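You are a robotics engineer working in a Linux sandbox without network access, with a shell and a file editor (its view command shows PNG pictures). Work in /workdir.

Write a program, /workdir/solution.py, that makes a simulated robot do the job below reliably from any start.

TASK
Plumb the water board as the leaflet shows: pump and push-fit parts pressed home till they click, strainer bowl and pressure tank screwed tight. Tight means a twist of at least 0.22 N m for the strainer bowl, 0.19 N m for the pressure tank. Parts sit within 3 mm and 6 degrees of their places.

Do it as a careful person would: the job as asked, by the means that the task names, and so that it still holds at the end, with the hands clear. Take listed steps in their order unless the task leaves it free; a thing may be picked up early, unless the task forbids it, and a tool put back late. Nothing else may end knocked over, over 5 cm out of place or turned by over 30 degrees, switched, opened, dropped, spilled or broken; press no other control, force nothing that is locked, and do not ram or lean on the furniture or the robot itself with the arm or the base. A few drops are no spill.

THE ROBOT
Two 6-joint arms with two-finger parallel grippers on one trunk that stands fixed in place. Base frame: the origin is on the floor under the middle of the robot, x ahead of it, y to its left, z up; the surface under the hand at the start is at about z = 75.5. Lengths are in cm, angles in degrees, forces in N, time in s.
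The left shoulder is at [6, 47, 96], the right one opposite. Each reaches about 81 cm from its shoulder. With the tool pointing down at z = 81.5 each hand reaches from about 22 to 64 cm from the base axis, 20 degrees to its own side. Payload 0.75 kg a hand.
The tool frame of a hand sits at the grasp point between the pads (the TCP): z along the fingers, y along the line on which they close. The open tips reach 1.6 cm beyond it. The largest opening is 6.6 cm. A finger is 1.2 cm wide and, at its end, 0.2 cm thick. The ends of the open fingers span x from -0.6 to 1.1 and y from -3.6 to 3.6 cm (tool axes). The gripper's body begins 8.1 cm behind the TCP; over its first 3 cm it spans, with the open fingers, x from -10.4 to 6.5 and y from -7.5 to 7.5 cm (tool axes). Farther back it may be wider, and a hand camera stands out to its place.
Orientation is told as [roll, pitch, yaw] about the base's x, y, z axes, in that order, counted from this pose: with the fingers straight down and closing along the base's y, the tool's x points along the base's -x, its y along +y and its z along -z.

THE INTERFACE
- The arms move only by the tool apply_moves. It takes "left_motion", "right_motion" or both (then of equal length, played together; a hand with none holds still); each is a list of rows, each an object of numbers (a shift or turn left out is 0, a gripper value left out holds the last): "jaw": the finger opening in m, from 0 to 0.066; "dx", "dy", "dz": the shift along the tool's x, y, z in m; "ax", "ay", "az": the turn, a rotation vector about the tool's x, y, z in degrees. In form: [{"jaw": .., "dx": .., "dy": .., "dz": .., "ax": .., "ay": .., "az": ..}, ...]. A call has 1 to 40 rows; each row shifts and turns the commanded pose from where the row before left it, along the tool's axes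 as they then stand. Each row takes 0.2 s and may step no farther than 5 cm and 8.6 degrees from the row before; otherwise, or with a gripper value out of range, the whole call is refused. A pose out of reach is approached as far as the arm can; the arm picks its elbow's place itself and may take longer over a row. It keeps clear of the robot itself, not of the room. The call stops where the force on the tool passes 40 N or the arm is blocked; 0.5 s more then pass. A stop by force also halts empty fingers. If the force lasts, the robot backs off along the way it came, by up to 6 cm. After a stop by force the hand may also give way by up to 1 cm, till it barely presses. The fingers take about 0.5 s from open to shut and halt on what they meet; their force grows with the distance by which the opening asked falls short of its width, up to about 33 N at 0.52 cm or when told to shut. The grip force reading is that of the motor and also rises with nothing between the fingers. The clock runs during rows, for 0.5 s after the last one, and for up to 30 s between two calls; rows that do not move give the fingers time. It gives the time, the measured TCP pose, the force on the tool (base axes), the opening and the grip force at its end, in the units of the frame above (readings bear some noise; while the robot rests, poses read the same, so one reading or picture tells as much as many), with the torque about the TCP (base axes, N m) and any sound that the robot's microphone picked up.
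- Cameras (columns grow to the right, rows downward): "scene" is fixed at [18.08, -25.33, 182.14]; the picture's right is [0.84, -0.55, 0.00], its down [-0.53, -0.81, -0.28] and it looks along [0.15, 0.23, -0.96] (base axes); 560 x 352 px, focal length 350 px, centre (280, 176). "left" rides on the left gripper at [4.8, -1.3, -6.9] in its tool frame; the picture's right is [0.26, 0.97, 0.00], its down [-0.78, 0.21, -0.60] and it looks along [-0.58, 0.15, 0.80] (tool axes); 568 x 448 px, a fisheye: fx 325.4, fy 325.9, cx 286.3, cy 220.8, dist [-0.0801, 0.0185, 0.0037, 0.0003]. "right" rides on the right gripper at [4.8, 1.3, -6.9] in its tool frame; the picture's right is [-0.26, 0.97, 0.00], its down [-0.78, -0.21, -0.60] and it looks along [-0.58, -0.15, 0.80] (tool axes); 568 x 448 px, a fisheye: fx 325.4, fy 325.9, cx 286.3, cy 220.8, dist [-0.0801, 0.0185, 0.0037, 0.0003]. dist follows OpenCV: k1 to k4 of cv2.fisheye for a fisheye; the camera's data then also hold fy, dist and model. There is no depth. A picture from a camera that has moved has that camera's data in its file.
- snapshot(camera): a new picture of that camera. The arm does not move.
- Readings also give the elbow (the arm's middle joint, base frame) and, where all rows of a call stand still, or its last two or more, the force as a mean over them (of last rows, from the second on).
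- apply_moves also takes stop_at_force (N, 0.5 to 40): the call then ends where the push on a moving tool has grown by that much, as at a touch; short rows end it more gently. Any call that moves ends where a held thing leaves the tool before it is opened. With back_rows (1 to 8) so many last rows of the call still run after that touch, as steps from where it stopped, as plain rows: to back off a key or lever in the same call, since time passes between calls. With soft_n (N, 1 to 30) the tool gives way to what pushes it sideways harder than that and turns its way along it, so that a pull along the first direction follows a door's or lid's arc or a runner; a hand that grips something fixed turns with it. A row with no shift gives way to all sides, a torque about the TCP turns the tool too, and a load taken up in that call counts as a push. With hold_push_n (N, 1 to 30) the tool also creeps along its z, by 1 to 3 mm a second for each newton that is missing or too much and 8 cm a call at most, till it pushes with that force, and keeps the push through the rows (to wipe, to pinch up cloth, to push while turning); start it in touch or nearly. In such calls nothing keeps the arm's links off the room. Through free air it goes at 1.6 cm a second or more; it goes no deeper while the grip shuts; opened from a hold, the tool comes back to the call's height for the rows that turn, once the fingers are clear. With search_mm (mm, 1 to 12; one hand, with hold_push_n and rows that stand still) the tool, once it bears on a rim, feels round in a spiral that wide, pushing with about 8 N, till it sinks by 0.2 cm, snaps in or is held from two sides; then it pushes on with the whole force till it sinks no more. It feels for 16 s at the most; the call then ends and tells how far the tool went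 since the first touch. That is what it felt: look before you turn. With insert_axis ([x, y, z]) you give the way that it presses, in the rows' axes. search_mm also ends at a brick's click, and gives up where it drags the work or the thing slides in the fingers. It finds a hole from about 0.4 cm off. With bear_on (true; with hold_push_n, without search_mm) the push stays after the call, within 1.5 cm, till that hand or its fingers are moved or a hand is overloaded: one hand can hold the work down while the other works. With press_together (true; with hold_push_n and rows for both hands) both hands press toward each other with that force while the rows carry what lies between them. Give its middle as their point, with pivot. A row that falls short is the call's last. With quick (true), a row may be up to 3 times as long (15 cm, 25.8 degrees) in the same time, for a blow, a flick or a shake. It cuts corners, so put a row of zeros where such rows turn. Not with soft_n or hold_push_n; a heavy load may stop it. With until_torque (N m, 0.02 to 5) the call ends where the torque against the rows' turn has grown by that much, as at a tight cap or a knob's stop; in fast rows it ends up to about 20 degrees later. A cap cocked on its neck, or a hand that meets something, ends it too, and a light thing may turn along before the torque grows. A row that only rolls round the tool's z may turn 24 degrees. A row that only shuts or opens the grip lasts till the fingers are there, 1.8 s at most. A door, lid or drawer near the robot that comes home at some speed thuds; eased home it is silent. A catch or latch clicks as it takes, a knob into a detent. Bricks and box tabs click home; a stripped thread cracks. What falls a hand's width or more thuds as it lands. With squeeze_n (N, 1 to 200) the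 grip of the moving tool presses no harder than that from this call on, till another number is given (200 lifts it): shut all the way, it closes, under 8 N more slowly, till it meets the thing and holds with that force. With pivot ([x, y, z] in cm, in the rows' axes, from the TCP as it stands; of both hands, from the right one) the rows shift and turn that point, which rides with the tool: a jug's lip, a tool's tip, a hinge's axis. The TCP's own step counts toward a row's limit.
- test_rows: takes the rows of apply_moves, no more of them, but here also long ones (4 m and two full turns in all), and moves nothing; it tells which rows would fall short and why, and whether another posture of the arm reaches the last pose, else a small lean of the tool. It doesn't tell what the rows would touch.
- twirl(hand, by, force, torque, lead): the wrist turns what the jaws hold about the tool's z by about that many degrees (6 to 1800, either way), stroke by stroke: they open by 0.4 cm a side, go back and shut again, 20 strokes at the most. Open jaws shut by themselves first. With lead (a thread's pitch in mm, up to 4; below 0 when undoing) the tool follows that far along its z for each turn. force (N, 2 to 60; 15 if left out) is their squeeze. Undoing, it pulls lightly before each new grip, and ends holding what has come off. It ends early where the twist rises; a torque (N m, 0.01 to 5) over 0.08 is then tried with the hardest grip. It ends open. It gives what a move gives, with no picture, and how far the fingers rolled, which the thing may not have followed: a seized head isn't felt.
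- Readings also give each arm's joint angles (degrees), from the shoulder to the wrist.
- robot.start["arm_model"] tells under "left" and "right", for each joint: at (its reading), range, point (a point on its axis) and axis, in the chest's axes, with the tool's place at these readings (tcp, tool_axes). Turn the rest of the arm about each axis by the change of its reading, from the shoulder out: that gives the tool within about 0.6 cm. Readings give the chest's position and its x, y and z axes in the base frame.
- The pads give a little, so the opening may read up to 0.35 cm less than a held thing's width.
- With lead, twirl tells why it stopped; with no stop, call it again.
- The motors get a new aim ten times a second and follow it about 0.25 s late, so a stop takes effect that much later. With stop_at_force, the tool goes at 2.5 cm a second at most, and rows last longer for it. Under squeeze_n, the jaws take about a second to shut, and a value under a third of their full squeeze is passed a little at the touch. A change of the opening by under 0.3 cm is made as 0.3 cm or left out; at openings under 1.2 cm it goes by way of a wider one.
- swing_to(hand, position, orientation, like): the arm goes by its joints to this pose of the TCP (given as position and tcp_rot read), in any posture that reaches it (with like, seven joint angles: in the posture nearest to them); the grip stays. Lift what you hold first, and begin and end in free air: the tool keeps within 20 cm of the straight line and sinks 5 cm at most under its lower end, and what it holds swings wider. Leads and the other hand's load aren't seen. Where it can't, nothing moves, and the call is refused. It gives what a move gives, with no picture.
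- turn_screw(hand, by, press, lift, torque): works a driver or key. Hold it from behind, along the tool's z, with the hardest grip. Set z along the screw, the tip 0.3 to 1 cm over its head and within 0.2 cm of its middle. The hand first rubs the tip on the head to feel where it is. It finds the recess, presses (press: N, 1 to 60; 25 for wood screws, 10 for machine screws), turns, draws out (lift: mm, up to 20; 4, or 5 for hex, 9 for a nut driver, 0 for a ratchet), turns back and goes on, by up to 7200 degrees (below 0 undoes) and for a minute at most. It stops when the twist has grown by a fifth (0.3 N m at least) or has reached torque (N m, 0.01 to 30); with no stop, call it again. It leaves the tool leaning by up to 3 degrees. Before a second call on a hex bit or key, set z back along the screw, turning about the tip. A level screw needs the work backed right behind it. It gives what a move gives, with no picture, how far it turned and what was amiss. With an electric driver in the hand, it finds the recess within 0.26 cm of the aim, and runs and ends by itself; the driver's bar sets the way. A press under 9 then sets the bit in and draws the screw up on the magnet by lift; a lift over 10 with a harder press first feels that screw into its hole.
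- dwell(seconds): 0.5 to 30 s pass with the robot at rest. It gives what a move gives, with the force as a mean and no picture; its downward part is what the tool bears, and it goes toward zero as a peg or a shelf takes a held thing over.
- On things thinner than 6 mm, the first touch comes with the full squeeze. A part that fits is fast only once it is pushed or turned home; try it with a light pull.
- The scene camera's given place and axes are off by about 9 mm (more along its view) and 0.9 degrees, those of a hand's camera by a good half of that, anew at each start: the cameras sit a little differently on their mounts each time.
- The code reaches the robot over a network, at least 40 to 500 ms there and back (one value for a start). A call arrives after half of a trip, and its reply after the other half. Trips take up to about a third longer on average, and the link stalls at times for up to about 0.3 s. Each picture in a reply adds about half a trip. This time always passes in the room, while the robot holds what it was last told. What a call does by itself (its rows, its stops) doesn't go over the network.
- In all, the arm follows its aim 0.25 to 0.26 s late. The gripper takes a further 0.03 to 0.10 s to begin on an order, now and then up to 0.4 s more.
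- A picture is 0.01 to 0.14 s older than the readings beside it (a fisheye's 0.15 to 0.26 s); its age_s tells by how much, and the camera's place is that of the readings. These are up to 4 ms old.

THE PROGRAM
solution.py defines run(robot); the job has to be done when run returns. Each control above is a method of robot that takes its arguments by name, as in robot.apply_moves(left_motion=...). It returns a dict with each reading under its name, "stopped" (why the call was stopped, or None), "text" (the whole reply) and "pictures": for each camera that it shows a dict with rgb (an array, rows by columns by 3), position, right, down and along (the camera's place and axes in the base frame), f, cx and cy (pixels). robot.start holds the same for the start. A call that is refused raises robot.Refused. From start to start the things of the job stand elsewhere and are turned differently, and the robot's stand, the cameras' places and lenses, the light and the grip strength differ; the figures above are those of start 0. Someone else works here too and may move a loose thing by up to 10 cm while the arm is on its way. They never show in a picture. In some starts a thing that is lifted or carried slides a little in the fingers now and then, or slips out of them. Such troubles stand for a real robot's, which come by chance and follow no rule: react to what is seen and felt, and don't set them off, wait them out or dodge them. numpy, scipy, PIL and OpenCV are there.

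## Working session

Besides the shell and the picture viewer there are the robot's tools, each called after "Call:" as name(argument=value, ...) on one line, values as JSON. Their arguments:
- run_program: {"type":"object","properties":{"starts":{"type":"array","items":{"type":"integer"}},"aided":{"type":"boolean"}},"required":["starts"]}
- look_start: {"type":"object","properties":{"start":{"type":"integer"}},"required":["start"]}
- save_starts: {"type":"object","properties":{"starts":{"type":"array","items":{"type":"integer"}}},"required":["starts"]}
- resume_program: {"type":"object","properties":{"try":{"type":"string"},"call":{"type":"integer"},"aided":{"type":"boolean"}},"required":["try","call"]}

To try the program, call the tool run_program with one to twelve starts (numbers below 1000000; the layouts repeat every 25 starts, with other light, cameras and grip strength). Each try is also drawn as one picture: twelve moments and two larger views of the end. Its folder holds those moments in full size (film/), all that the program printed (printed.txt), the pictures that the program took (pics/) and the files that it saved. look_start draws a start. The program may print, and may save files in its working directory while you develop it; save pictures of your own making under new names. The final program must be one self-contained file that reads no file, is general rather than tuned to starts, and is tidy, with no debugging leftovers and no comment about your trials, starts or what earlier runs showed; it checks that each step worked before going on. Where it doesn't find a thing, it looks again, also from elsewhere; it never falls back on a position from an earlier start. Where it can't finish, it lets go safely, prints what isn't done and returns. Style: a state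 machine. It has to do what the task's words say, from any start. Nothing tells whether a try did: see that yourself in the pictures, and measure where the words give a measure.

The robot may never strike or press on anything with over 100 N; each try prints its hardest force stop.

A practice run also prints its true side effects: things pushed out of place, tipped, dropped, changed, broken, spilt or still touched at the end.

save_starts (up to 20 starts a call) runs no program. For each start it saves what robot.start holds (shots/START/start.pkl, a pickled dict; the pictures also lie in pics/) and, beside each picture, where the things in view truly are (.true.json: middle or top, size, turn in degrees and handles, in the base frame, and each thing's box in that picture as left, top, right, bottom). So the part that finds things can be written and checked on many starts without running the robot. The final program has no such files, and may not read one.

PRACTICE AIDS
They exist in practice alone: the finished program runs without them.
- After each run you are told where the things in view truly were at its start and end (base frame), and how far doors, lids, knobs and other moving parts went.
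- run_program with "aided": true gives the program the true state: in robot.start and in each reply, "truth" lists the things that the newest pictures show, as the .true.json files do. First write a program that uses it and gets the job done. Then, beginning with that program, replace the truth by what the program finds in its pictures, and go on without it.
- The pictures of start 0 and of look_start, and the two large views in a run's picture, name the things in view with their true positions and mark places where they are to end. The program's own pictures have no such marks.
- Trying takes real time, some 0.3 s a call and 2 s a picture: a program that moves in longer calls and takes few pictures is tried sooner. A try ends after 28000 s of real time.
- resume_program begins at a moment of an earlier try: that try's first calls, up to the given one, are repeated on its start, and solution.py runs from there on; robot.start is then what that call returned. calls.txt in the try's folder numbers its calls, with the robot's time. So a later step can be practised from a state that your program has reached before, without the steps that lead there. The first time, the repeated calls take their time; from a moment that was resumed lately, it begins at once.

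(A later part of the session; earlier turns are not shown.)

```bash
cd /workdir && cat src/70_job*
```

```text
# ---------------------------------------------------------------- the job

# Where each camera looks in the survey: x, y to its own side, tilt, heading and roll.
SURVEY = [(44, 2, 10, 0, 0), (31, 14, 0, 0, -30), (44, 22, 30, 45, 70), (29, 33, 0, 0, 0), (29, 52, 0, 0, 30),
          (49, 42, 0, 0, 0), (66, 33, 15, 0, 0), (64, 12, 30, -25, -45), (57, -2, 32, 5, 10)]
UNSEEN = Body('unseen', Shape([box((22, 95), (-75, 75), (TABLE, 88.5), WOOD)]), np.eye(4))
PATIENCE = 8                             # setbacks with one part before the job is given up
PUSHES = (13, 19, 24, 28, 32, 36, 40)    # N, tried in turn till a part clicks
TWIST = 0.36                             # N m at which a thread is left


class Lost(Trouble):
    """The part isn't where it was believed to be."""


class Job:
    """The state machine. Each state is a method that returns the next one."""

    def __init__(self, robot):
        self.rig = Rig(robot)
        self.eyes = Eyes(self.rig)
        self.board = self.eyes.board
        self.planner = Planner(self.rig, self.board)
        self.parts = make_parts()
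        self.part, self.arm, self.seat, self.trouble = self.parts[0], None, None, None

    def step(self, state):
        try:
            return state()
        except (Trouble, self.rig.robot.Refused) as trouble:
            trace('TROUBLE', str(trouble)[:150])
            self.trouble = trouble
            self.part.setbacks += 1
            if state == self.finish:
                return None
            return self.recover if self.part.setbacks <= PATIENCE else self.finish

    # -- finding things

    def look_round(self):
        rig, views, bodies = self.rig, [], self.rig.bodies
        rig.bodies = [UNSEEN, *bodies]
        try:
            for arm in (rig.right, rig.left):
                views.append(self.eyes.view(arm))
                for x, y, tilt, swung, roll in SURVEY:
                    target = np.array([x, -arm.sign * y, RACK_TOP])
                    look = (turn(Z, heading(target - arm.shoulder) + arm.sign * swung) @ turn(Y, -tilt)
                            @ pose(FINGERS_DOWN) @ turn(Z, arm.sign * roll))
                    posture = arm.solve(shift(target) @ look @ shift(-arm.mount[:3, 3] - 30 * SIGHT))
                    if rig.gaps(arm.balls(posture, OPEN), [UNSEEN]) > 1.5:
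                        rig.travel(arm, posture, OPEN)
                        views.append(self.eyes.view(arm))
                rig.park(arm)
        finally:
            rig.bodies = bodies
        return views

    def survey(self):
        """Looks over the whole table, and finds everything that isn't fitted yet."""
        views = self.look_round()
        if not self.rig.bodies:
            self.eyes.orient(views)
        self.rig.bodies = known = [self.board, Body('wall', wall_shape(), self.board.pose)]
        known += [part for part in self.parts if part.fitted or part.threaded]
        rack, holder = Body('rack', rack_shape()), Body('holder', holder_shape())
        survey = Survey(views, known)
        for stand, x, y, z in ((rack, 0, 32, RACK_TOP), (holder, 11, -34, RACK_TOP),
                               (Body('leaflet', leaflet_shape()), 24, 0, TABLE)):
            survey.find_stand(stand, shift(*(self.board.position[:2] + (x, y)), z))
            known.append(stand)
        for part in self.parts:
            if part not in known and any(survey.check(part, home, stiffness((0.3, 0.3, 10), 0.3))[0] > part.faint
                                         for home in homes(part, rack, holder)):
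                part.leans = False
                known.append(part)
        for sure in (0.25, 0):
            survey = Survey(views, known)
            for part in sorted(self.parts, key=lambda part: -part.shape.reach):
                if part not in known and survey.find_part(part) > part.faint + sure:
                    known.append(part)
        for part in self.parts:
            if part not in known:
                part.pose = None
                known.append(part)
        return self.choose

    def locate(self):
        """Looks for the part from several sides, round where it last was."""
        part, rig, views = self.part, self.rig, []
        target = np.r_[part.middle[:2], RACK_TOP + 1]
        part.pose = None
        arm = min(rig.arms, key=lambda arm: norm(arm.shoulder - target))
        for _ in range(5):
            def merit(sights):
                used = [unit(target - view.position) for view in views]
                return norm(sights) / 8 + 3 * unit(sights)[:, 2] + sum(4 * np.exp(-(angle(sights, u) / 25) ** 2) for u in used)
            rig.travel(arm, self.planner.viewpoint(arm, target, (23, 28, 34), merit, clear=6), OPEN)
            views.append(self.eyes.view(arm))
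        share = Survey(views, [body for body in rig.bodies if body.pose is not None]).find_part(part)
        trace('located', share, part.pose is not None and part.middle)
        if share > part.faint + 0.1:
            return self.choose
        part.pose = None
        return self.survey

    def choose(self):
        waiting = [part for part in self.parts if not part.fitted]
        if not waiting:
            return self.finish
        self.part = waiting[0]
        return self.regrip if self.part.threaded else self.pick

    # -- getting hold of a part

    def take(self, arm, index):
        """Closes the hand on the part with one of its grips, looking twice on the way."""
        part, rig, giver = self.part, self.rig, self.rig.other(arm)
        grip, width, opening = part.grips.poses[index], part.grips.widths[index], part.grips.openings[index]
        rig.travel(arm, arm.solve(part.pose @ grip @ shift(0, 0, -APPROACH)), opening)
        for reach in (1.4, 0.5):
            view, before = self.eyes.view(arm), part.pose
            if giver.load:
                options = translations(grid(*3 * [steps(reach / 2, reach / 6)])) @ part.pose
                share = self.eyes.spot(part, [view], options, tied(part, shift(part.middle), 2, reach / 3))
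                giver.grip = inverse(part.pose) @ giver.tool
            else:
                share = self.eyes.spot_standing(part, view, reach)
            if share < part.faint * (1 if reach > 1 else 0.7):
                raise Lost(f'the {part.name} is not in its place')
            if not part.folds:
                part.pose = shift(part.position - before[:3, 3]) @ swing(before[:3, 3], before[:3, 2], part.pose[:3, 2]) @ before
            if reach > 1:
                rig.line(arm, part.pose @ grip @ shift(0, 0, -3.2), 0.15)
        axis = arm.tool[:3, 2]
        rig.settle(arm, part.pose @ grip @ shift(0, 0, -2.6), axis=axis, within=0.15)
        if not rig.creep(arm, part.pose @ grip, PAD, axis, 0.9):
            raise Lost(f'the fingers met something at the {part.name}')
        rig.settle(arm, part.pose @ grip, axis=axis, within=0.1, tries=3)
        handle, miss = part.grips.handles[index], offset(grip @ shift(PAD), inverse(part.pose) @ arm.tool @ shift(PAD))
        rig.grip(arm, *part.pinch)
        trace('gripped', miss=miss, width=arm.width, wanted=width, lean=angle(grip[:3, 2], -Z), tilt=angle(axis, -Z), q=arm.joints)
        if not width - 0.7 < arm.width < width + 0.4:
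            raise Lost(f'the fingers missed the {part.name}')
        closing, square = grip[:3, 1], np.cross(grip[:3, 1], handle.axis)
        miss -= np.r_[square * (miss[:3] @ square), closing * (miss[3:] @ closing)]
        giver.load, arm.load, arm.handle, arm.grip = None, part, handle, nudged(grip @ shift(PAD), miss) @ shift(-PAD)
        self.arm = arm

    def let_go(self, arm):
        """Opens the fingers a little and draws the hand back."""
        arm.load = None
        self.rig.grip(arm, min(arm.width + 1.1, OPEN))
        self.rig.line(arm, arm.tool @ shift(0, 0, -APPROACH / 2), 0.12)

    def pick(self):
        if self.part.pose is None:
            raise Lost(f'the {self.part.name} has not been seen')
        self.take(*self.planner.pick_for(self.part))
        return self.lift

    def lift(self):
        self.rig.line(self.arm, shift(0, 0, HOVER + 1) @ self.arm.tool, 0.08)
        return self.inspect

    def inspect(self):
        """Looks how the part lies in the hand, and decides which hand is to fix it."""
        arm = self.arm
        view = self.eyes.view(arm)
        if self.eyes.spot_held(arm, [view], arm.tool, 0.6) < self.part.faint:
            self.eyes.spot_held(arm, [view], arm.tool, 1.5)
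        self.seat = self.planner.seat_for(arm)
        return self.hand_over if self.seat is None else self.align

    def hand_over(self):
        giver, taker, part = self.arm, self.rig.other(self.arm), self.part
        seats = {arm: self.planner.seat_costs(arm, part) for arm in self.rig.arms}
        cost, index, place = min((self.planner.passing(giver, part, giver.grip, giver.handle.diameter, seats, relay)
                                  for relay in (False, True)), key=lambda option: option[0])
        if index is None:
            return self.set_down
        self.rig.travel(giver, giver.solve(place @ giver.grip))
        self.eyes.spot_held(giver, [self.eyes.view(giver)], giver.tool, 0.6)
        self.take(taker, index)
        self.let_go(giver)
        self.rig.line(giver, giver.tool @ shift(0, 0, -APPROACH / 2))
        return self.inspect

    def set_down(self):
        """Lays the part on the table, to be picked up afresh."""
        arm = self.arm
        place = self.planner.resting_place(arm)
        self.rig.travel(arm, arm.solve(shift(0, 0, HOVER) @ place))
        self.rig.creep(arm, shift(0, 0, -0.3) @ place, PAD, -Z, 0.9)
        self.let_go(arm)
        raise Lost(f'the {self.part.name} had to be laid down')

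    # -- bringing it to its seat

    def height(self):
        """How far the part is above its seat."""
        return self.part.position[2] - self.seat[2, 3]

    def aside(self):
        """How far the part is beside its seat."""
        return self.part.position[:2] - self.seat[:2, 3]

    def over(self, height):
        """The tool's pose with the part so far above its seat."""
        return shift(0, 0, height) @ self.seat @ self.arm.grip

    @property
    def foot(self):
        """The part's lower end, in the tool frame."""
        return inverse(self.arm.grip)[:3, 3]

    def measure(self, reach):
        """Finds the held part's pose against the board, with both cameras."""
        arm, other = self.arm, self.rig.other(self.arm)
        views = [self.eyes.view(arm), self.eyes.view(other)]
        anchored = [self.eyes.anchor(view) for view in views]
        hand = views[0].pose @ inverse(arm.mount)
        arm.grip = arm.grip @ inverse(arm.bias)
        for size in (reach, 1.5):
            if self.eyes.spot_held(arm, views[:1 + anchored[1]], hand, size) > self.part.faint:
                break
        arm.bias = inverse(hand) @ arm.tool
        arm.grip = arm.grip @ arm.bias
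        arm.follow()

    def align(self):
        """Holds the part over its seat, with the other camera looking on from the side."""
        arm, other, part, rig = self.arm, self.rig.other(self.arm), self.part, self.rig
        rig.travel(arm, arm.solve(self.over(part.depth + HOVER)))
        mouth, closing = self.seat[:3, 3] + (part.depth + 0.5) * Z, self.over(0)[:3, 1]
        rig.travel(other, self.planner.viewpoint(
            other, mouth, (14, 18, 23, 29, 36),
            lambda sights: norm(sights) / 6 - 4 * (unit(sights) @ closing) ** 2 + 4 * unit(sights)[:, 2] ** 2, [part]), OPEN)
        arm.bias = np.eye(4)
        self.measure(0.8)
        if arm.slack(arm.solve(self.over(0))) < 0:
            return self.inspect
        return self.enter

    def enter(self):
        """Dips the part at its seat's mouth, a little farther round each time, till it goes in."""
        arm, part, rig = self.arm, self.part, self.rig
        for dip in range(9):
            if dip % 3 == 0:
                rig.line(arm, self.over(part.depth + 1.1), 0.1)
                rig.settle(arm, self.over(part.depth + 1.1), self.foot, within=0.2, tries=2)
                self.measure(0.4)
            else:
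                rig.line(arm, shift(0, 0, part.depth + 1.1 - self.height()) @ arm.tool, 0.1)
            count = dip + 9 * (part.setbacks % 2) * (dip > 0)
            aside = translations([0.08 * np.sqrt(count) * turn(Z, 137.5 * count)[:3, 0]])[0]
            rig.line(arm, aside @ self.over(part.depth + 0.4), 0.08)
            rig.settle(arm, aside @ self.over(part.depth + 0.3), self.foot)
            rig.heard, stride = '', np.clip(10 * arm.softness(part.position, Z), 0.5, 1.1)
            self.show(f'over {dip}')
            rig.creep(arm, aside @ self.over(max(part.depth - 0.8, 0)), self.foot, -Z, stride, 0.25)
            self.show('dipped')
            if self.start_thread(aside) if part.joint == 'screw' else self.height() < part.depth - 0.42:
                return {'push': self.press, 'set': self.settle_in, 'screw': self.screw}[part.joint]
        raise Trouble(f'the {part.name} does not go in')

    def show(self, tag):
        trace(tag, h=self.height(), xy=self.aside(), tilt=offset(self.seat, self.part.pose)[:3], F=self.arm.force,
              T=self.arm.torque, w=self.arm.width, s=self.rig.heard)

    # -- fixing it

    def press(self):
        """Pushes harder and harder till the part clicks."""
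        arm, part, rig = self.arm, self.part, self.rig
        rig.creep(arm, self.over(0.15), self.foot, -Z, 0.5)
        self.show('in')
        with contextlib.suppress(Trouble):
            for force in PUSHES:
                if 'snap' in rig.heard or self.height() < -0.7:
                    break
                rig.bear(arm, self.over(self.height() - 0.1), force, self.foot)
                self.show(f'F{force}')
            rig.bear(arm, arm.tool, 0, self.foot)
        if 'snap' not in rig.heard:
            raise Trouble(f'the {part.name} did not click')
        self.let_go(arm)
        return self.done

    def settle_in(self):
        """Lowers a part that only rests in its seat, lets go and looks whether it lies there."""
        arm, part = self.arm, self.part
        self.rig.creep(arm, self.over(0.1), self.foot, -Z, 0.4)
        self.show('in')
        self.let_go(arm)
        view = self.eyes.view(arm)
        self.eyes.anchor(view)
        part.pose = self.seat
        share = self.eyes.spot(part, [view], translations(grid(steps(0.4, 0.2), steps(0.4, 0.2), steps(1.2, 0.3))) @ self.seat,
                               stiffness(6, 0.5))
        self.show('rests')
        if share < part.faint or norm(self.aside()) > 0.35 or self.height() > 0.6 or angle(part.pose[:3, 2], Z) > 8:
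            raise Lost(f'the {part.name} does not lie in its seat')
        return self.done

    def swing_to(self, spin, **options):
        """Turns the hand round the seat's axis to the spin, which counts from the grip's own."""
        arm, centre = self.arm, self.seat[:3, 3]
        spins = np.linspace(self.spin(), spin, int(abs(spin - self.spin()) / 8) + 2)[1:]
        hold = shift(0, 0, arm.tool[2, 3] - self.hold[2, 3]) @ self.hold if arm.load else self.hold
        self.rig.move(arm, arm.solve(turn_about(centre, Z, spins) @ hold), **options)

    def spin(self):
        middle = sum(self.swing) / 2
        return middle + wrap(heading((self.arm.tool @ inverse(self.hold))[:3, 0]) - middle)

    def plan_strokes(self):
        self.hold = self.over(0.4)
        self.swing = self.planner.swing_range(self.arm, self.hold, self.seat[:3, 3])
        trace('swing', self.swing)

    def start_thread(self, aside):
        """Turns the part in by one stroke; tells whether it then withstands a light pull."""
        arm, rig = self.arm, self.rig
        if norm(self.aside() - aside[:2, 3]) > 0.25:
            return False
        self.plan_strokes()
        with contextlib.suppress(Twisted):
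            self.swing_to(max(self.swing[0], -120), pace=0.6, push=4, until_torque=TWIST)
        self.show('started')
        before = self.height()
        rig.line(arm, shift(0, 0, np.clip(7 * arm.softness(self.part.position, Z), 0.6, 1.0)) @ arm.tool, 0.1)
        self.show('pulled')
        self.part.threaded = self.height() - before < 0.3
        if not self.part.threaded:
            rig.line(arm, shift(0, 0, 0.6) @ arm.tool, 0.1)
            self.hold = self.over(self.part.depth + 1.1)
            self.rig.move(arm, arm.solve(turn_about(self.seat[:3, 3], Z, np.linspace(self.spin(), 0, 12)[1:]) @ self.hold))
        return self.part.threaded

    def screw(self):
        """Turns the part stroke by stroke, till it has twice stopped the hand within a few degrees."""
        arm, part, rig = self.arm, self.part, self.rig
        turned, stops = 0, 0
        while turned < 2200:
            if self.spin() - self.swing[0] < 25:
                self.wind_back()
            start = self.spin()
            try:
                self.swing_to(self.swing[0], pace=0.5 if stops else 1.0, push=2, until_torque=TWIST)
                stops = 0
            except Twisted as e:
                stops = stops + 1 if start - self.spin() < 15 else 1
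                trace(str(e)[:200])
            turned += start - self.spin()
            self.show(f'turned {turned:.0f}')
            if stops == 2:
                self.let_go(arm)
                return self.done
            if stops:
                self.wind_back(10)
        raise Trouble(f'the {part.name} does not get tight')

    def wind_back(self, by=360):
        """Opens the fingers, turns them back and takes hold again."""
        arm, part, rig = self.arm, self.part, self.rig
        rig.bear(arm, arm.tool, 0, self.foot)
        arm.load, part.pose = None, shift(0, 0, 0.4) @ self.seat
        rig.grip(arm, min(arm.handle.diameter + 1.1, OPEN))
        spin = min(self.spin() + by, self.swing[1])
        self.swing_to(spin, pace=2.5 if self.hold[2, 2] < -0.97 else 1.0)
        rig.settle(arm, turn_about(self.seat[:3, 3], Z, spin) @ self.hold, within=0.12, tries=2)
        rig.grip(arm, *part.pinch)
        if arm.width < arm.handle.diameter - 0.7:
            part.threaded = False
            raise Lost(f'the {part.name} has left its thread')
        arm.load, arm.grip = part, inverse(part.pose) @ arm.tool

    def regrip(self):
        """Takes hold of a part that is on its thread already."""
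        part = self.part
        part.pose = shift(0, 0, 0.4) @ self.seat
        costs = {arm: self.planner.pick_costs(arm, part) + self.planner.seat_costs(arm, part) for arm in self.rig.arms}
        arm = min(costs, key=lambda arm: costs[arm].min())
        part.threaded = False
        self.take(arm, costs[arm].argmin())
        part.threaded = True
        self.plan_strokes()
        return self.screw

    def done(self):
        self.part.fitted, self.part.pose = True, self.seat
        return self.choose

    # -- setbacks and the end

    def holding(self):
        """The arm that still has the part between its fingers, if any."""
        for arm in self.rig.arms:
            if arm.load:
                self.rig.grip(arm, *self.part.pinch)
                if arm.width > max(arm.handle.diameter - 0.7, self.part.pinch[0] + 0.05):
                    return arm
                arm.load = None
        return None

    def withdraw(self, arm):
        """Frees an empty hand that may be touching something."""
        if self.rig.clearance(arm, arm.joints[None], arm.width)[0] < 1.5:
            with contextlib.suppress(Trouble):
                self.let_go(arm)

    def recover(self):
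        """Goes on with the part if it is still in hand; else frees the hands and looks for it."""
        holder = None if self.part.threaded else self.holding()
        for arm in self.rig.arms:
            if arm is not holder:
                arm.load = None
                self.withdraw(arm)
        if holder:
            self.arm = holder
            return self.lift if self.rig.clearance(holder, holder.joints[None], holder.width)[0] < 2 else self.inspect
        if self.part.threaded:
            return self.regrip
        return self.survey if self.part.pose is None else self.locate

    def finish(self):
        """Lays down what is still in hand, and takes the hands away."""
        with contextlib.suppress(Trouble):
            self.arm = None if self.part.threaded or self.part.fitted else self.holding()
            if self.arm:
                self.lift()
                self.set_down()
        for arm in self.rig.arms:
            if not arm.load or self.part.threaded:
                self.withdraw(arm)
        for arm in sorted(self.rig.arms, key=lambda arm: arm is self.arm):
            with contextlib.suppress(Trouble):
                self.rig.park(arm)


def run(robot):
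    job = Job(robot)
    state = job.survey
    while state:
        state = job.step(state)
    waiting = [part.name for part in job.parts if not part.fitted]
    print(f"Not done: {', '.join(waiting)} ({job.trouble})." if waiting else 'The water board is plumbed.')
```

```bash
cd /workdir && cat src/50_arm* src/55_rig*
```

```text
# ---------------------------------------------------------------- the arms

UPPER_ARM, FOREARM, HAND, BEND = np.hypot(30, 6), 30.0, 19.97, np.degrees(np.arctan2(30, 6))
FINGERS_DOWN = np.diag([-1.0, 1.0, -1.0])
WRIST_TO_TOOL = shift(HAND, 0, 0) @ turn(Y, -90) @ pose(FINGERS_DOWN)
JOINT_LIMITS = np.array([(-100, -85, 17, -165, 14, -168), (110, 71, 152, 165, 112, 168)], float)
PLAY = np.array([0.13, 1.15, 0.3, 0.08, 0.25, 0.17])           # degrees that friction holds each joint back
COMPLIANCE = np.array([0.27, 0.3, 0.19, 1.2, 0.6, 2.5])        # degrees that each joint gives per N m
ERROR_SPREAD = np.array([0.8, 0.4, 0.7, 2.8, 1.8, 2.4, 0.5, 0.3, 0.3, 0.3, 0.3, 0.2, 0.2, 0.08, 0.08, 0.08])
OPEN, FINGERTIP = 6.6, 1.6


def finger_shape(side):
    blade = [(x, side * y, z) for z, xs, ys in ((1.6, (-0.085, 0.955), (0, 0.01)), (-4, (-1.97, 2.05), (0.48, 2.59)))
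             for x in xs for y in ys]
    return Shape([Hull(blade, BLACK), Rod((1.6, side * 0.54, -4), (1.6, side * 2.6, -4), 0.6, BLACK, trust=-1),
                  box((-2.6, 2.4), (side * 0.7, side * 3.3), (-9, -3.95), BLACK, trust=-1)], 0.12)


FINGERS = {side: finger_shape(side) for side in (-1, 1)}


def finger_bodies(tool, width):
    return [Body('finger', shape, tool @ shift(0, side * width / 2, 0)) for side, shape in FINGERS.items()]


PALM = Shape([box((-2.6, 2.6), (-7.5, 7.5), (-12, -8), BLACK, trust=-1), box((2.6, 6.5), (-3, 3), (-12, -6.9), BLACK, trust=-1),
              Rod((0, 0, -9), (0, 0, -23), 3.6, BLACK, trust=-1)])


def finger_balls(width):
    """Balls (x, y, z, radius) that fill both fingers, in the tool frame."""
    balls = []
    for z in (1.5, 1.0, 0.4, -0.3, -1.2, -2.3, -3.6, -5.2, -7.0):
        back = 1.6 - z
        radius = min(0.08 + 0.16 * back, 1.15)
        xs = np.linspace(max(-0.085 - 0.336 * back, -2.7) + radius, 0.955 + 0.21 * back - radius, 3)
        balls += [(x, side * (width / 2 + 0.07 * back + radius), z, radius) for x in xs for side in (-1, 1)]
    return np.array(balls)


PALM_BALLS = np.array([(0, y, -9.9, 2.4) for y in (-5.7, -2.85, 0, 2.85, 5.7)]
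                      + [(4.7, -1, -8, 2.1), (4.7, 1, -8, 2.1), (3.2, 0, -11, 2.3), (-8.2, 0, -12, 3.0),
                         (-4.2, 0, -13, 2.7), (0, 0, -13.5, 3.4), (0, 0, -17, 3.3), (0, 0, -20, 3.8)])


def hand_balls(width):
    return np.vstack([finger_balls(width), PALM_BALLS])


def placed(poses, balls):
    centres = carry(poses, balls[:, :3])
    return np.concatenate([centres, np.broadcast_to(balls[:, 3:], centres.shape[:-1] + (1,))], -1)


class Arm:
    """Kinematics of one arm. Joint angles are as read; poses are true unless they are called nominal."""

    def __init__(self, side, start):
        self.side, self.sign = side, 1 if side == 'right' else -1
        self.shoulder = np.array(start['chest position']) + (5.97, -47 * self.sign, 0.03)
        self.error = np.zeros(len(ERROR_SPREAD))
        self.load, self.grip, self.handle, self.bias = None, None, None, np.eye(4)
        self.read(start)
        self.trim = np.zeros(6)
        self.aim, self.aim_known = self.joints + self.lag(self.joints), False
        self.stated_mount = inverse(self.nominal(self.joints)) @ View(start['pictures'][side]).pose
        self.mount = self.stated_mount

    def read(self, reply):
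        joints = np.delete(reply[f'{self.side}_joint angles'], 2)
        position = self.nominal(joints)[:3, 3]
        rates = self.jacobian(joints, position)[3:]
        miss = reply[f'{self.side}_position'] - position
        self.joints = joints + rates.T @ np.linalg.solve(rates @ rates.T + 0.1 * np.eye(3), miss)
        self.width = reply[f'{self.side}_width']
        self.force = np.array(reply[f'{self.side}_contact_force'])
        self.torque = np.array(reply[f'{self.side}_ft_torque'])
        self.follow()

    def follow(self):
        """Keeps the load with the hand."""
        if self.load:
            self.load.pose = self.tool @ inverse(self.grip)

    def _links(self, joints):
        q = np.moveaxis(np.asarray(joints, float), -1, 0)
        upper = shift(self.shoulder) @ turn(Z, self.sign * q[0]) @ turn(Y, q[1] - BEND)
        elbow = upper @ shift(UPPER_ARM, 0, 0) @ turn(Y, q[2] - 90 + BEND)
        wrist = elbow @ shift(FOREARM, 0, 0) @ turn(X, self.sign * q[3])
        return elbow, wrist, wrist @ turn(Y, q[4]) @ turn(X, self.sign * q[5]) @ WRIST_TO_TOOL

    def nominal(self, joints):
        return self._links(joints)[2]

    def nominal_joints(self, tools):
        hand = tools @ inverse(WRIST_TO_TOOL)
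        wrist = hand[..., :3, 3] - self.shoulder
        reach = norm(wrist)
        rise = np.degrees(np.arcsin(wrist[..., 2] / reach))
        upper, lower = (np.degrees(np.arccos(np.clip((a * a + reach ** 2 - b * b) / (2 * a * reach), -1, 1)))
                        for a, b in ((UPPER_ARM, FOREARM), (FOREARM, UPPER_ARM)))
        m = inverse(turn(Z, heading(wrist)) @ turn(Y, lower - rise)) @ hand
        wrist_angles = np.degrees([self.sign * np.arctan2(m[..., 1, 0], -m[..., 2, 0]),
                                   np.arccos(np.clip(m[..., 0, 0], -1, 1)),
                                   self.sign * np.arctan2(m[..., 0, 1], m[..., 0, 2])])
        return np.stack([self.sign * heading(wrist), BEND - rise - upper, 90 - BEND + upper + lower, *wrist_angles], -1)

    def _ends(self, error):
        """How the arm's foot and its hand sit differently from the drawing."""
        foot = nudged(shift(self.shoulder), np.r_[error[9:11], 0, error[6:9]]) @ shift(-self.shoulder)
        return foot, nudged(np.eye(4), np.r_[error[11:13], 0, error[13:16]])

    def forward(self, joints, error=None):
        error = self.error if error is None else error
        foot, hand = self._ends(error)
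        return foot @ self.nominal(joints + error[:6]) @ hand

    def solve(self, tools):
        foot, hand = self._ends(self.error)
        return self.nominal_joints(inverse(foot) @ tools @ inverse(hand)) - self.error[:6]

    @property
    def tool(self):
        return self.forward(self.joints)

    @staticmethod
    def slack(joints):
        """Degrees left to the nearest joint limit."""
        return np.minimum(joints - JOINT_LIMITS[0], JOINT_LIMITS[1] - joints).min(-1)

    def jacobian(self, joints, point):
        """The turn of the hand (degrees) and the shift of a point on it for a degree at each joint."""
        elbow, wrist, tool = self._links(joints)
        axes = np.array([self.sign * Z, elbow[:3, 1], elbow[:3, 1], self.sign * wrist[:3, 0], wrist[:3, 1],
                         self.sign * tool[:3, 2]])
        origins = np.array([self.shoulder, self.shoulder, elbow[:3, 3]] + 3 * [wrist[:3, 3]])
        return np.c_[axes, np.radians(np.cross(axes, point - origins))].T

    def give(self, joints, force, point, torque=(0, 0, 0)):
        """How far the aim must lie beyond the joints for the hand to exert this force and torque."""
        return COMPLIANCE * (np.r_[torque, np.degrees(force) / 100] @ self.jacobian(joints, point))

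    def softness(self, point, axis):
        """How far a point of the hand gives along the axis for each newton."""
        return axis @ self.jacobian(self.joints, point)[3:] @ self.give(self.joints, axis, point)

    def lag(self, joints):
        """How far the aim lies beyond the joints at rest, friction aside."""
        tool = self.nominal(joints)
        sag = np.array([0, -0.027 * norm(tool[:2, 3] - self.shoulder[:2]), -0.2, 0, -0.1, 0])
        return sag + self.trim + self.give(joints, (self.load.weight if self.load else 0) * Z, tool[:3, 3])

    @property
    def strain(self):
        """How far the aim pulls each joint against its friction and against what the hand touches."""
        return self.aim - self.joints - self.lag(self.joints)

    def learn(self, slid):
        """Corrects the lag after a move in free air. slid is the way of each joint that has just slid slowly."""
        self.trim = self.trim + 0.3 * (self.strain - np.where(slid, PLAY * slid, np.clip(self.strain, -PLAY, PLAY)))

    def balls(self, joints, width):
        """Balls that fill the hand and the arm at each of a stack of postures."""
        elbow, wrist, _ = self._links(joints)
        along = np.array([(x, 0, 0, 3.6) for x in (0, 6, 12, 18, 24)])
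        return np.concatenate([placed(self.forward(joints), hand_balls(width)), placed(elbow, along)], -2)

    def rows_to(self, aims, pace=1.0):
        """Rows that take the aim through these postures, none longer than pace times the limit."""
        rows = []
        for aim in aims:
            count = max(1, int(np.ceil(norm(aim - self.aim) / 30 / pace)))
            while True:
                poses = self.nominal(self.aim + np.linspace(0, 1, count + 1)[:, None] * (aim - self.aim))
                steps = inverse(poses[:-1]) @ poses[1:]
                turns = Rotation.from_matrix(steps[:, :3, :3]).as_rotvec(degrees=True)
                excess = max(norm(steps[:, :3, 3]).max() / 4.9, norm(turns).max() / 8.5) / pace
                if excess <= 1:
                    break
                count = max(count + 1, int(count * excess))
            rows += [dict(zip(('dx', 'dy', 'dz', 'ax', 'ay', 'az'), map(float, (*step[:3, 3] / 100, *rotation))))
                     for step, rotation in zip(steps, turns)]
            self.aim = aim
        return rows
# ---------------------------------------------------------------- moving among things

HOME = np.array([10, -25, 115, 0, 70, 0], float)
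TRUNK = 10.0                             # how far the arms stay from the base's axis


class Trouble(Exception):
    """A step can't go on as planned."""


class Twisted(Trouble):
    """A turning hand has met the torque at which it was to stop."""


def ball_gaps(balls, others):
    """The smallest gap between each set of balls and one other set."""
    gaps = cdist(balls[..., :3].reshape(-1, 3), others[:, :3]) - others[:, 3]
    return (gaps.min(1).reshape(balls.shape[:-1]) - balls[..., 3]).min(-1)


class Rig:
    """Both arms, the things around them, and the moves that keep clear of those."""

    def __init__(self, robot):
        self.robot = robot
        self.left, self.right = self.arms = [Arm(side, robot.start) for side in ('left', 'right')]
        self.bodies = []
        self.heard = ''

    def other(self, arm):
        return self.right if arm is self.left else self.left

    # -- clearance

    def gaps(self, balls, skip=(), within=3.0):
        """The smallest gap between each set of balls and the trunk, the table or the things on it."""
        flat = balls.reshape(-1, 4)
        gaps = np.minimum(np.minimum(flat[:, 2] - TABLE, norm(flat[:, :2]) - TRUNK) - flat[:, 3], within)
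        for body in self.bodies:
            if body.pose is not None and body not in skip:
                near = np.flatnonzero(norm(flat[:, :3] - body.middle) - flat[:, 3] < body.shape.reach + gaps)
                if len(near):
                    gaps[near] = body.distance(flat[near, :3], gaps[near] + flat[near, 3]) - flat[near, 3]
        return gaps.reshape(balls.shape[:-1]).min(-1)

    def clearance(self, arm, postures, width, skip=()):
        """The gap between an arm with its load and everything else, at each of a stack of postures."""
        balls, other = arm.balls(postures, width), self.other(arm)
        if arm.load:
            marks = np.c_[carry(inverse(arm.grip), arm.load.shape.marks), np.zeros(len(arm.load.shape.marks))]
            balls = np.concatenate([balls, placed(arm.forward(postures), marks)], -2)
        gaps = self.gaps(balls, [arm.load, *skip])
        return gaps if other in skip else np.minimum(gaps, ball_gaps(balls, other.balls(other.joints, other.width)))

    # -- calls

    def play(self, arm, rows, **options):
        """Plays the rows; raises Trouble if the robot stops short."""
        for first in range(0, len(rows), 40):
            self.hear(arm, self.robot.apply_moves(**{f'{arm.side}_motion': rows[first:first + 40]}, **options))

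    def hear(self, arm, reply):
        self.heard += reply.get('heard') or ''
        for each in self.arms:
            each.read(reply)
        if reply['stopped'] or any('out of reach' in key for key in reply):
            arm.aim, arm.aim_known = arm.joints, False
            reason = reply['stopped'] or 'fell short'
            raise (Twisted if 'torque' in reason else Trouble)(f'the {arm.side} arm {reason}')

    def fix_aim(self, arm):
        """Tells the arm its aim outright, as rows only ever shift it."""
        tool = arm.nominal(arm.aim)
        angles = Rotation.from_matrix(tool[:3, :3] @ FINGERS_DOWN).as_euler('xyz', degrees=True)
        with contextlib.suppress(self.robot.Refused):
            self.hear(arm, self.robot.swing_to(hand=arm.side, position=tool[:3, 3].tolist(), orientation=angles.tolist(),
                                               like=np.insert(arm.joints, 2, 0).tolist()))
            arm.aim_known = True

    def move(self, arm, postures, pace=1.0, jaw=None, push=0, **options):
        """Moves through the postures, leading each joint by what its friction holds back, and pushing down so hard."""
        aims, here, lead = [], arm.joints, np.clip(arm.strain, -PLAY, PLAY)
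        for posture in postures:
            extra = arm.give(posture, -push * Z, arm.nominal(posture)[:3, 3])
            way = posture - here + extra
            wanted = np.where(np.abs(way) > 0.03, PLAY * np.sign(way), lead)
            if pace < 0.5 and np.abs(wanted - lead).max() > 0.6:
                aims.append(here + arm.lag(here) + 0.15 * lead + 0.85 * wanted)
            aims.append(posture + arm.lag(posture) + wanted + extra)
            here, lead = posture, wanted
        rows, before = arm.rows_to(aims, pace), arm.joints
        if jaw is not None:
            rows[0]['jaw'] = jaw / 100
        self.play(arm, rows + [{}] * (pace > 0.1), **options, **({'quick': True} if pace > 1 else {}))
        return np.sign(lead) * ((arm.joints - before) * np.sign(lead) > 0.15)

    def line(self, arm, goal, pace=0.2, jaw=None):
        """Moves the tool straight to the goal."""
        start, step = arm.tool, offset(arm.tool, goal)
        count = int(np.ceil(max(norm(step[3:]) / 2.5, norm(step[:3]) / 8, 0.1)))
        postures = arm.solve(np.array([nudged(start, step * (k + 1) / count) for k in range(count)]))
        if arm.slack(postures).min() < -4:
            raise Trouble('a straight move is out of reach')
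        self.move(arm, postures, pace, jaw)

    def nudge(self, arm, goal, point, axis, pace=0.08):
        """One small step that brings a point of the hand to where the goal has it; tells which joints slid.

        The shoulder is slow to reverse, so it keeps its way where a slight tilt or a slight miss
        along the axis allows it.
        """
        at = carry(arm.tool, point)
        miss = np.r_[offset(arm.tool, goal)[:3], carry(goal, point) - at]
        weights = np.zeros((6, 6))
        weights[:3, :3], weights[3:, 3:] = np.eye(3) / 0.6, np.eye(3) / 0.03 - np.outer(axis, axis) * (1 / 0.03 - 1 / 0.12)
        matrix, options = weights @ arm.jacobian(arm.joints, at), []
        for free in ([0, 1, 2, 3, 4, 5], [0, 2, 3, 4, 5]):
            step = np.zeros(6)
            step[free] = np.linalg.lstsq(np.vstack([matrix[:, free], np.eye(len(free)) / 3]),
                                         np.r_[weights @ miss, np.zeros(len(free))], rcond=None)[0]
            options.append((norm(matrix @ step - weights @ miss) ** 2 + 5 * (step[1] * arm.strain[1] < 0), step))
        return self.move(arm, [arm.joints + min(options, key=lambda option: option[0])[1]], pace)

    def settle(self, arm, goal, point=PAD, axis=Z, within=0.06, tries=5):
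        """Nudges the hand in free air till the point is at its goal, above all across the axis."""
        for _ in range(tries):
            miss = carry(goal, point) - carry(arm.tool, point)
            trace('settle', miss=miss, tilt=apart(arm.tool, goal)[1], strain=arm.strain, trim=arm.trim)
            if norm(np.cross(miss, axis)) < within and abs(miss @ axis) < 0.25 and apart(arm.tool, goal)[1] < 1.2:
                return
            arm.learn(self.nudge(arm, goal, point, axis))

    def creep(self, arm, goal, point, axis, stride, pace=0.08):
        """Advances along the axis to the goal in short steps that keep the course; False if something is in the way."""
        def left():
            return (carry(goal, point) - carry(arm.tool, point)) @ axis

        mark, lag = left(), max(6 * arm.softness(carry(arm.tool, point), axis), 0.25)
        while left() > 0.15:
            mark = max(mark - stride if mark > 1.3 * stride else min(mark - 0.15, 0), left() - max(stride, 1.2 * lag))
            slid = self.nudge(arm, shift(-mark * axis) @ goal, point, axis, pace)
            trace('creep', mark=mark, miss=carry(shift(-mark * axis) @ goal, point) - carry(arm.tool, point), F=arm.force, lag=lag)
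            if left() > mark + lag or (axis[2] < -0.9 and arm.force[2] > 11 and left() > mark + 0.1):
                return False
            if left() < mark + 0.15:
                arm.learn(slid)
        return True

    def grip(self, arm, jaw, squeeze=200):
        """Works the fingers, and waits till they are at rest."""
        for _ in range(8):
            before = arm.width
            self.play(arm, [{'jaw': jaw / 100}] + [{}] * (1 if squeeze > 8 else 4), squeeze_n=squeeze)
            if squeeze > 8 or abs(arm.width - before) < 0.04:
                return

    def bear(self, arm, goal, force, point, pace=0.12):
        """Aims at the goal, and so far beyond it that the point of the hand pushes down with the force."""
        posture = arm.solve(goal)
        push = arm.give(posture, -force * Z, carry(goal, point))
        lead = PLAY * np.clip((posture - arm.joints + push) / 0.1, -1, 1)
        self.play(arm, arm.rows_to([posture + arm.lag(posture) + lead + push], pace) + [{}])

    # -- routes

    def travel(self, arm, goal, jaw=None):
        """Goes to the posture by a clear route, after the other arm has made way if need be."""
        width, other = max(arm.width, jaw or 0), self.other(arm)
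        ends = arm.joints + np.linspace(0.2, 1, 9)[:, None] * (goal - arm.joints)
        if not other.load and ball_gaps(arm.balls(ends, width), other.balls(other.joints, other.width)).min() < 2:
            self.park(other)
        self.move(arm, self.route(arm, goal, width), 0.8 if arm.load else 1.0, jaw)
        if not arm.aim_known and self.clearance(arm, arm.joints[None], arm.width)[0] > 2:
            self.fix_aim(arm)

    def route(self, arm, goal, width):
        ends = np.array([arm.joints, goal])
        tips = arm.forward(ends)[:, :3, 3]
        room = self.clearance(arm, ends, width)

        @functools.cache
        def clear(first, last):
            first, last = np.array(first), np.array(last)
            count = int(np.ceil(np.abs(last - first) @ (1.2, 1.2, 0.9, 0.3, 0.4, 0.2) / 2)) + 1
            postures = first + np.linspace(0, 1, count + 1)[:, None] * (last - first)
            away = norm(arm.forward(postures)[:, None, :3, 3] - tips)
            wanted = np.minimum((np.minimum(room, 1.5) - 0.15 + 0.15 * away).min(1), 2.5)
            return (self.clearance(arm, postures, width) >= wanted).all()

        def detours():
            yield []
            lifts = np.array([(0, -1, 0, 0, 0.5, 0), (0, -1.5, 1, 0, 0.3, 0)])
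            for first, last in sorted(itertools.product((0, 4, 8, 14, 22, 32), repeat=2), key=sum)[1:]:
                for lift in lifts:
                    yield [end + size * lift for end, size in zip(ends, (first, last)) if size]
            random = np.random.default_rng(0)
            for _ in range(40):
                near = ends + random.normal(size=(2, 6)) * (6, 4, 6, 5, 5, 5) + random.uniform(0, 15, (2, 1)) * lifts[1]
                yield [near[0], ends.mean(0) + random.normal(size=6) * 15 + 35 * lifts[1], near[1]]

        for detour in detours():
            path = [tuple(ends[0]), *(tuple(np.clip(q, *JOINT_LIMITS)) for q in detour), tuple(goal)]
            if all(clear(first, last) for first, last in zip(path, path[1:])):
                return np.array(path[1:])
        raise Trouble(f'no clear route for the {arm.side} arm')

    def park(self, arm):
        """Draws the arm up and out of the other's way."""
        if np.abs(arm.joints - HOME)[:3].max() > 5:
            self.move(arm, self.route(arm, HOME, arm.width))
```

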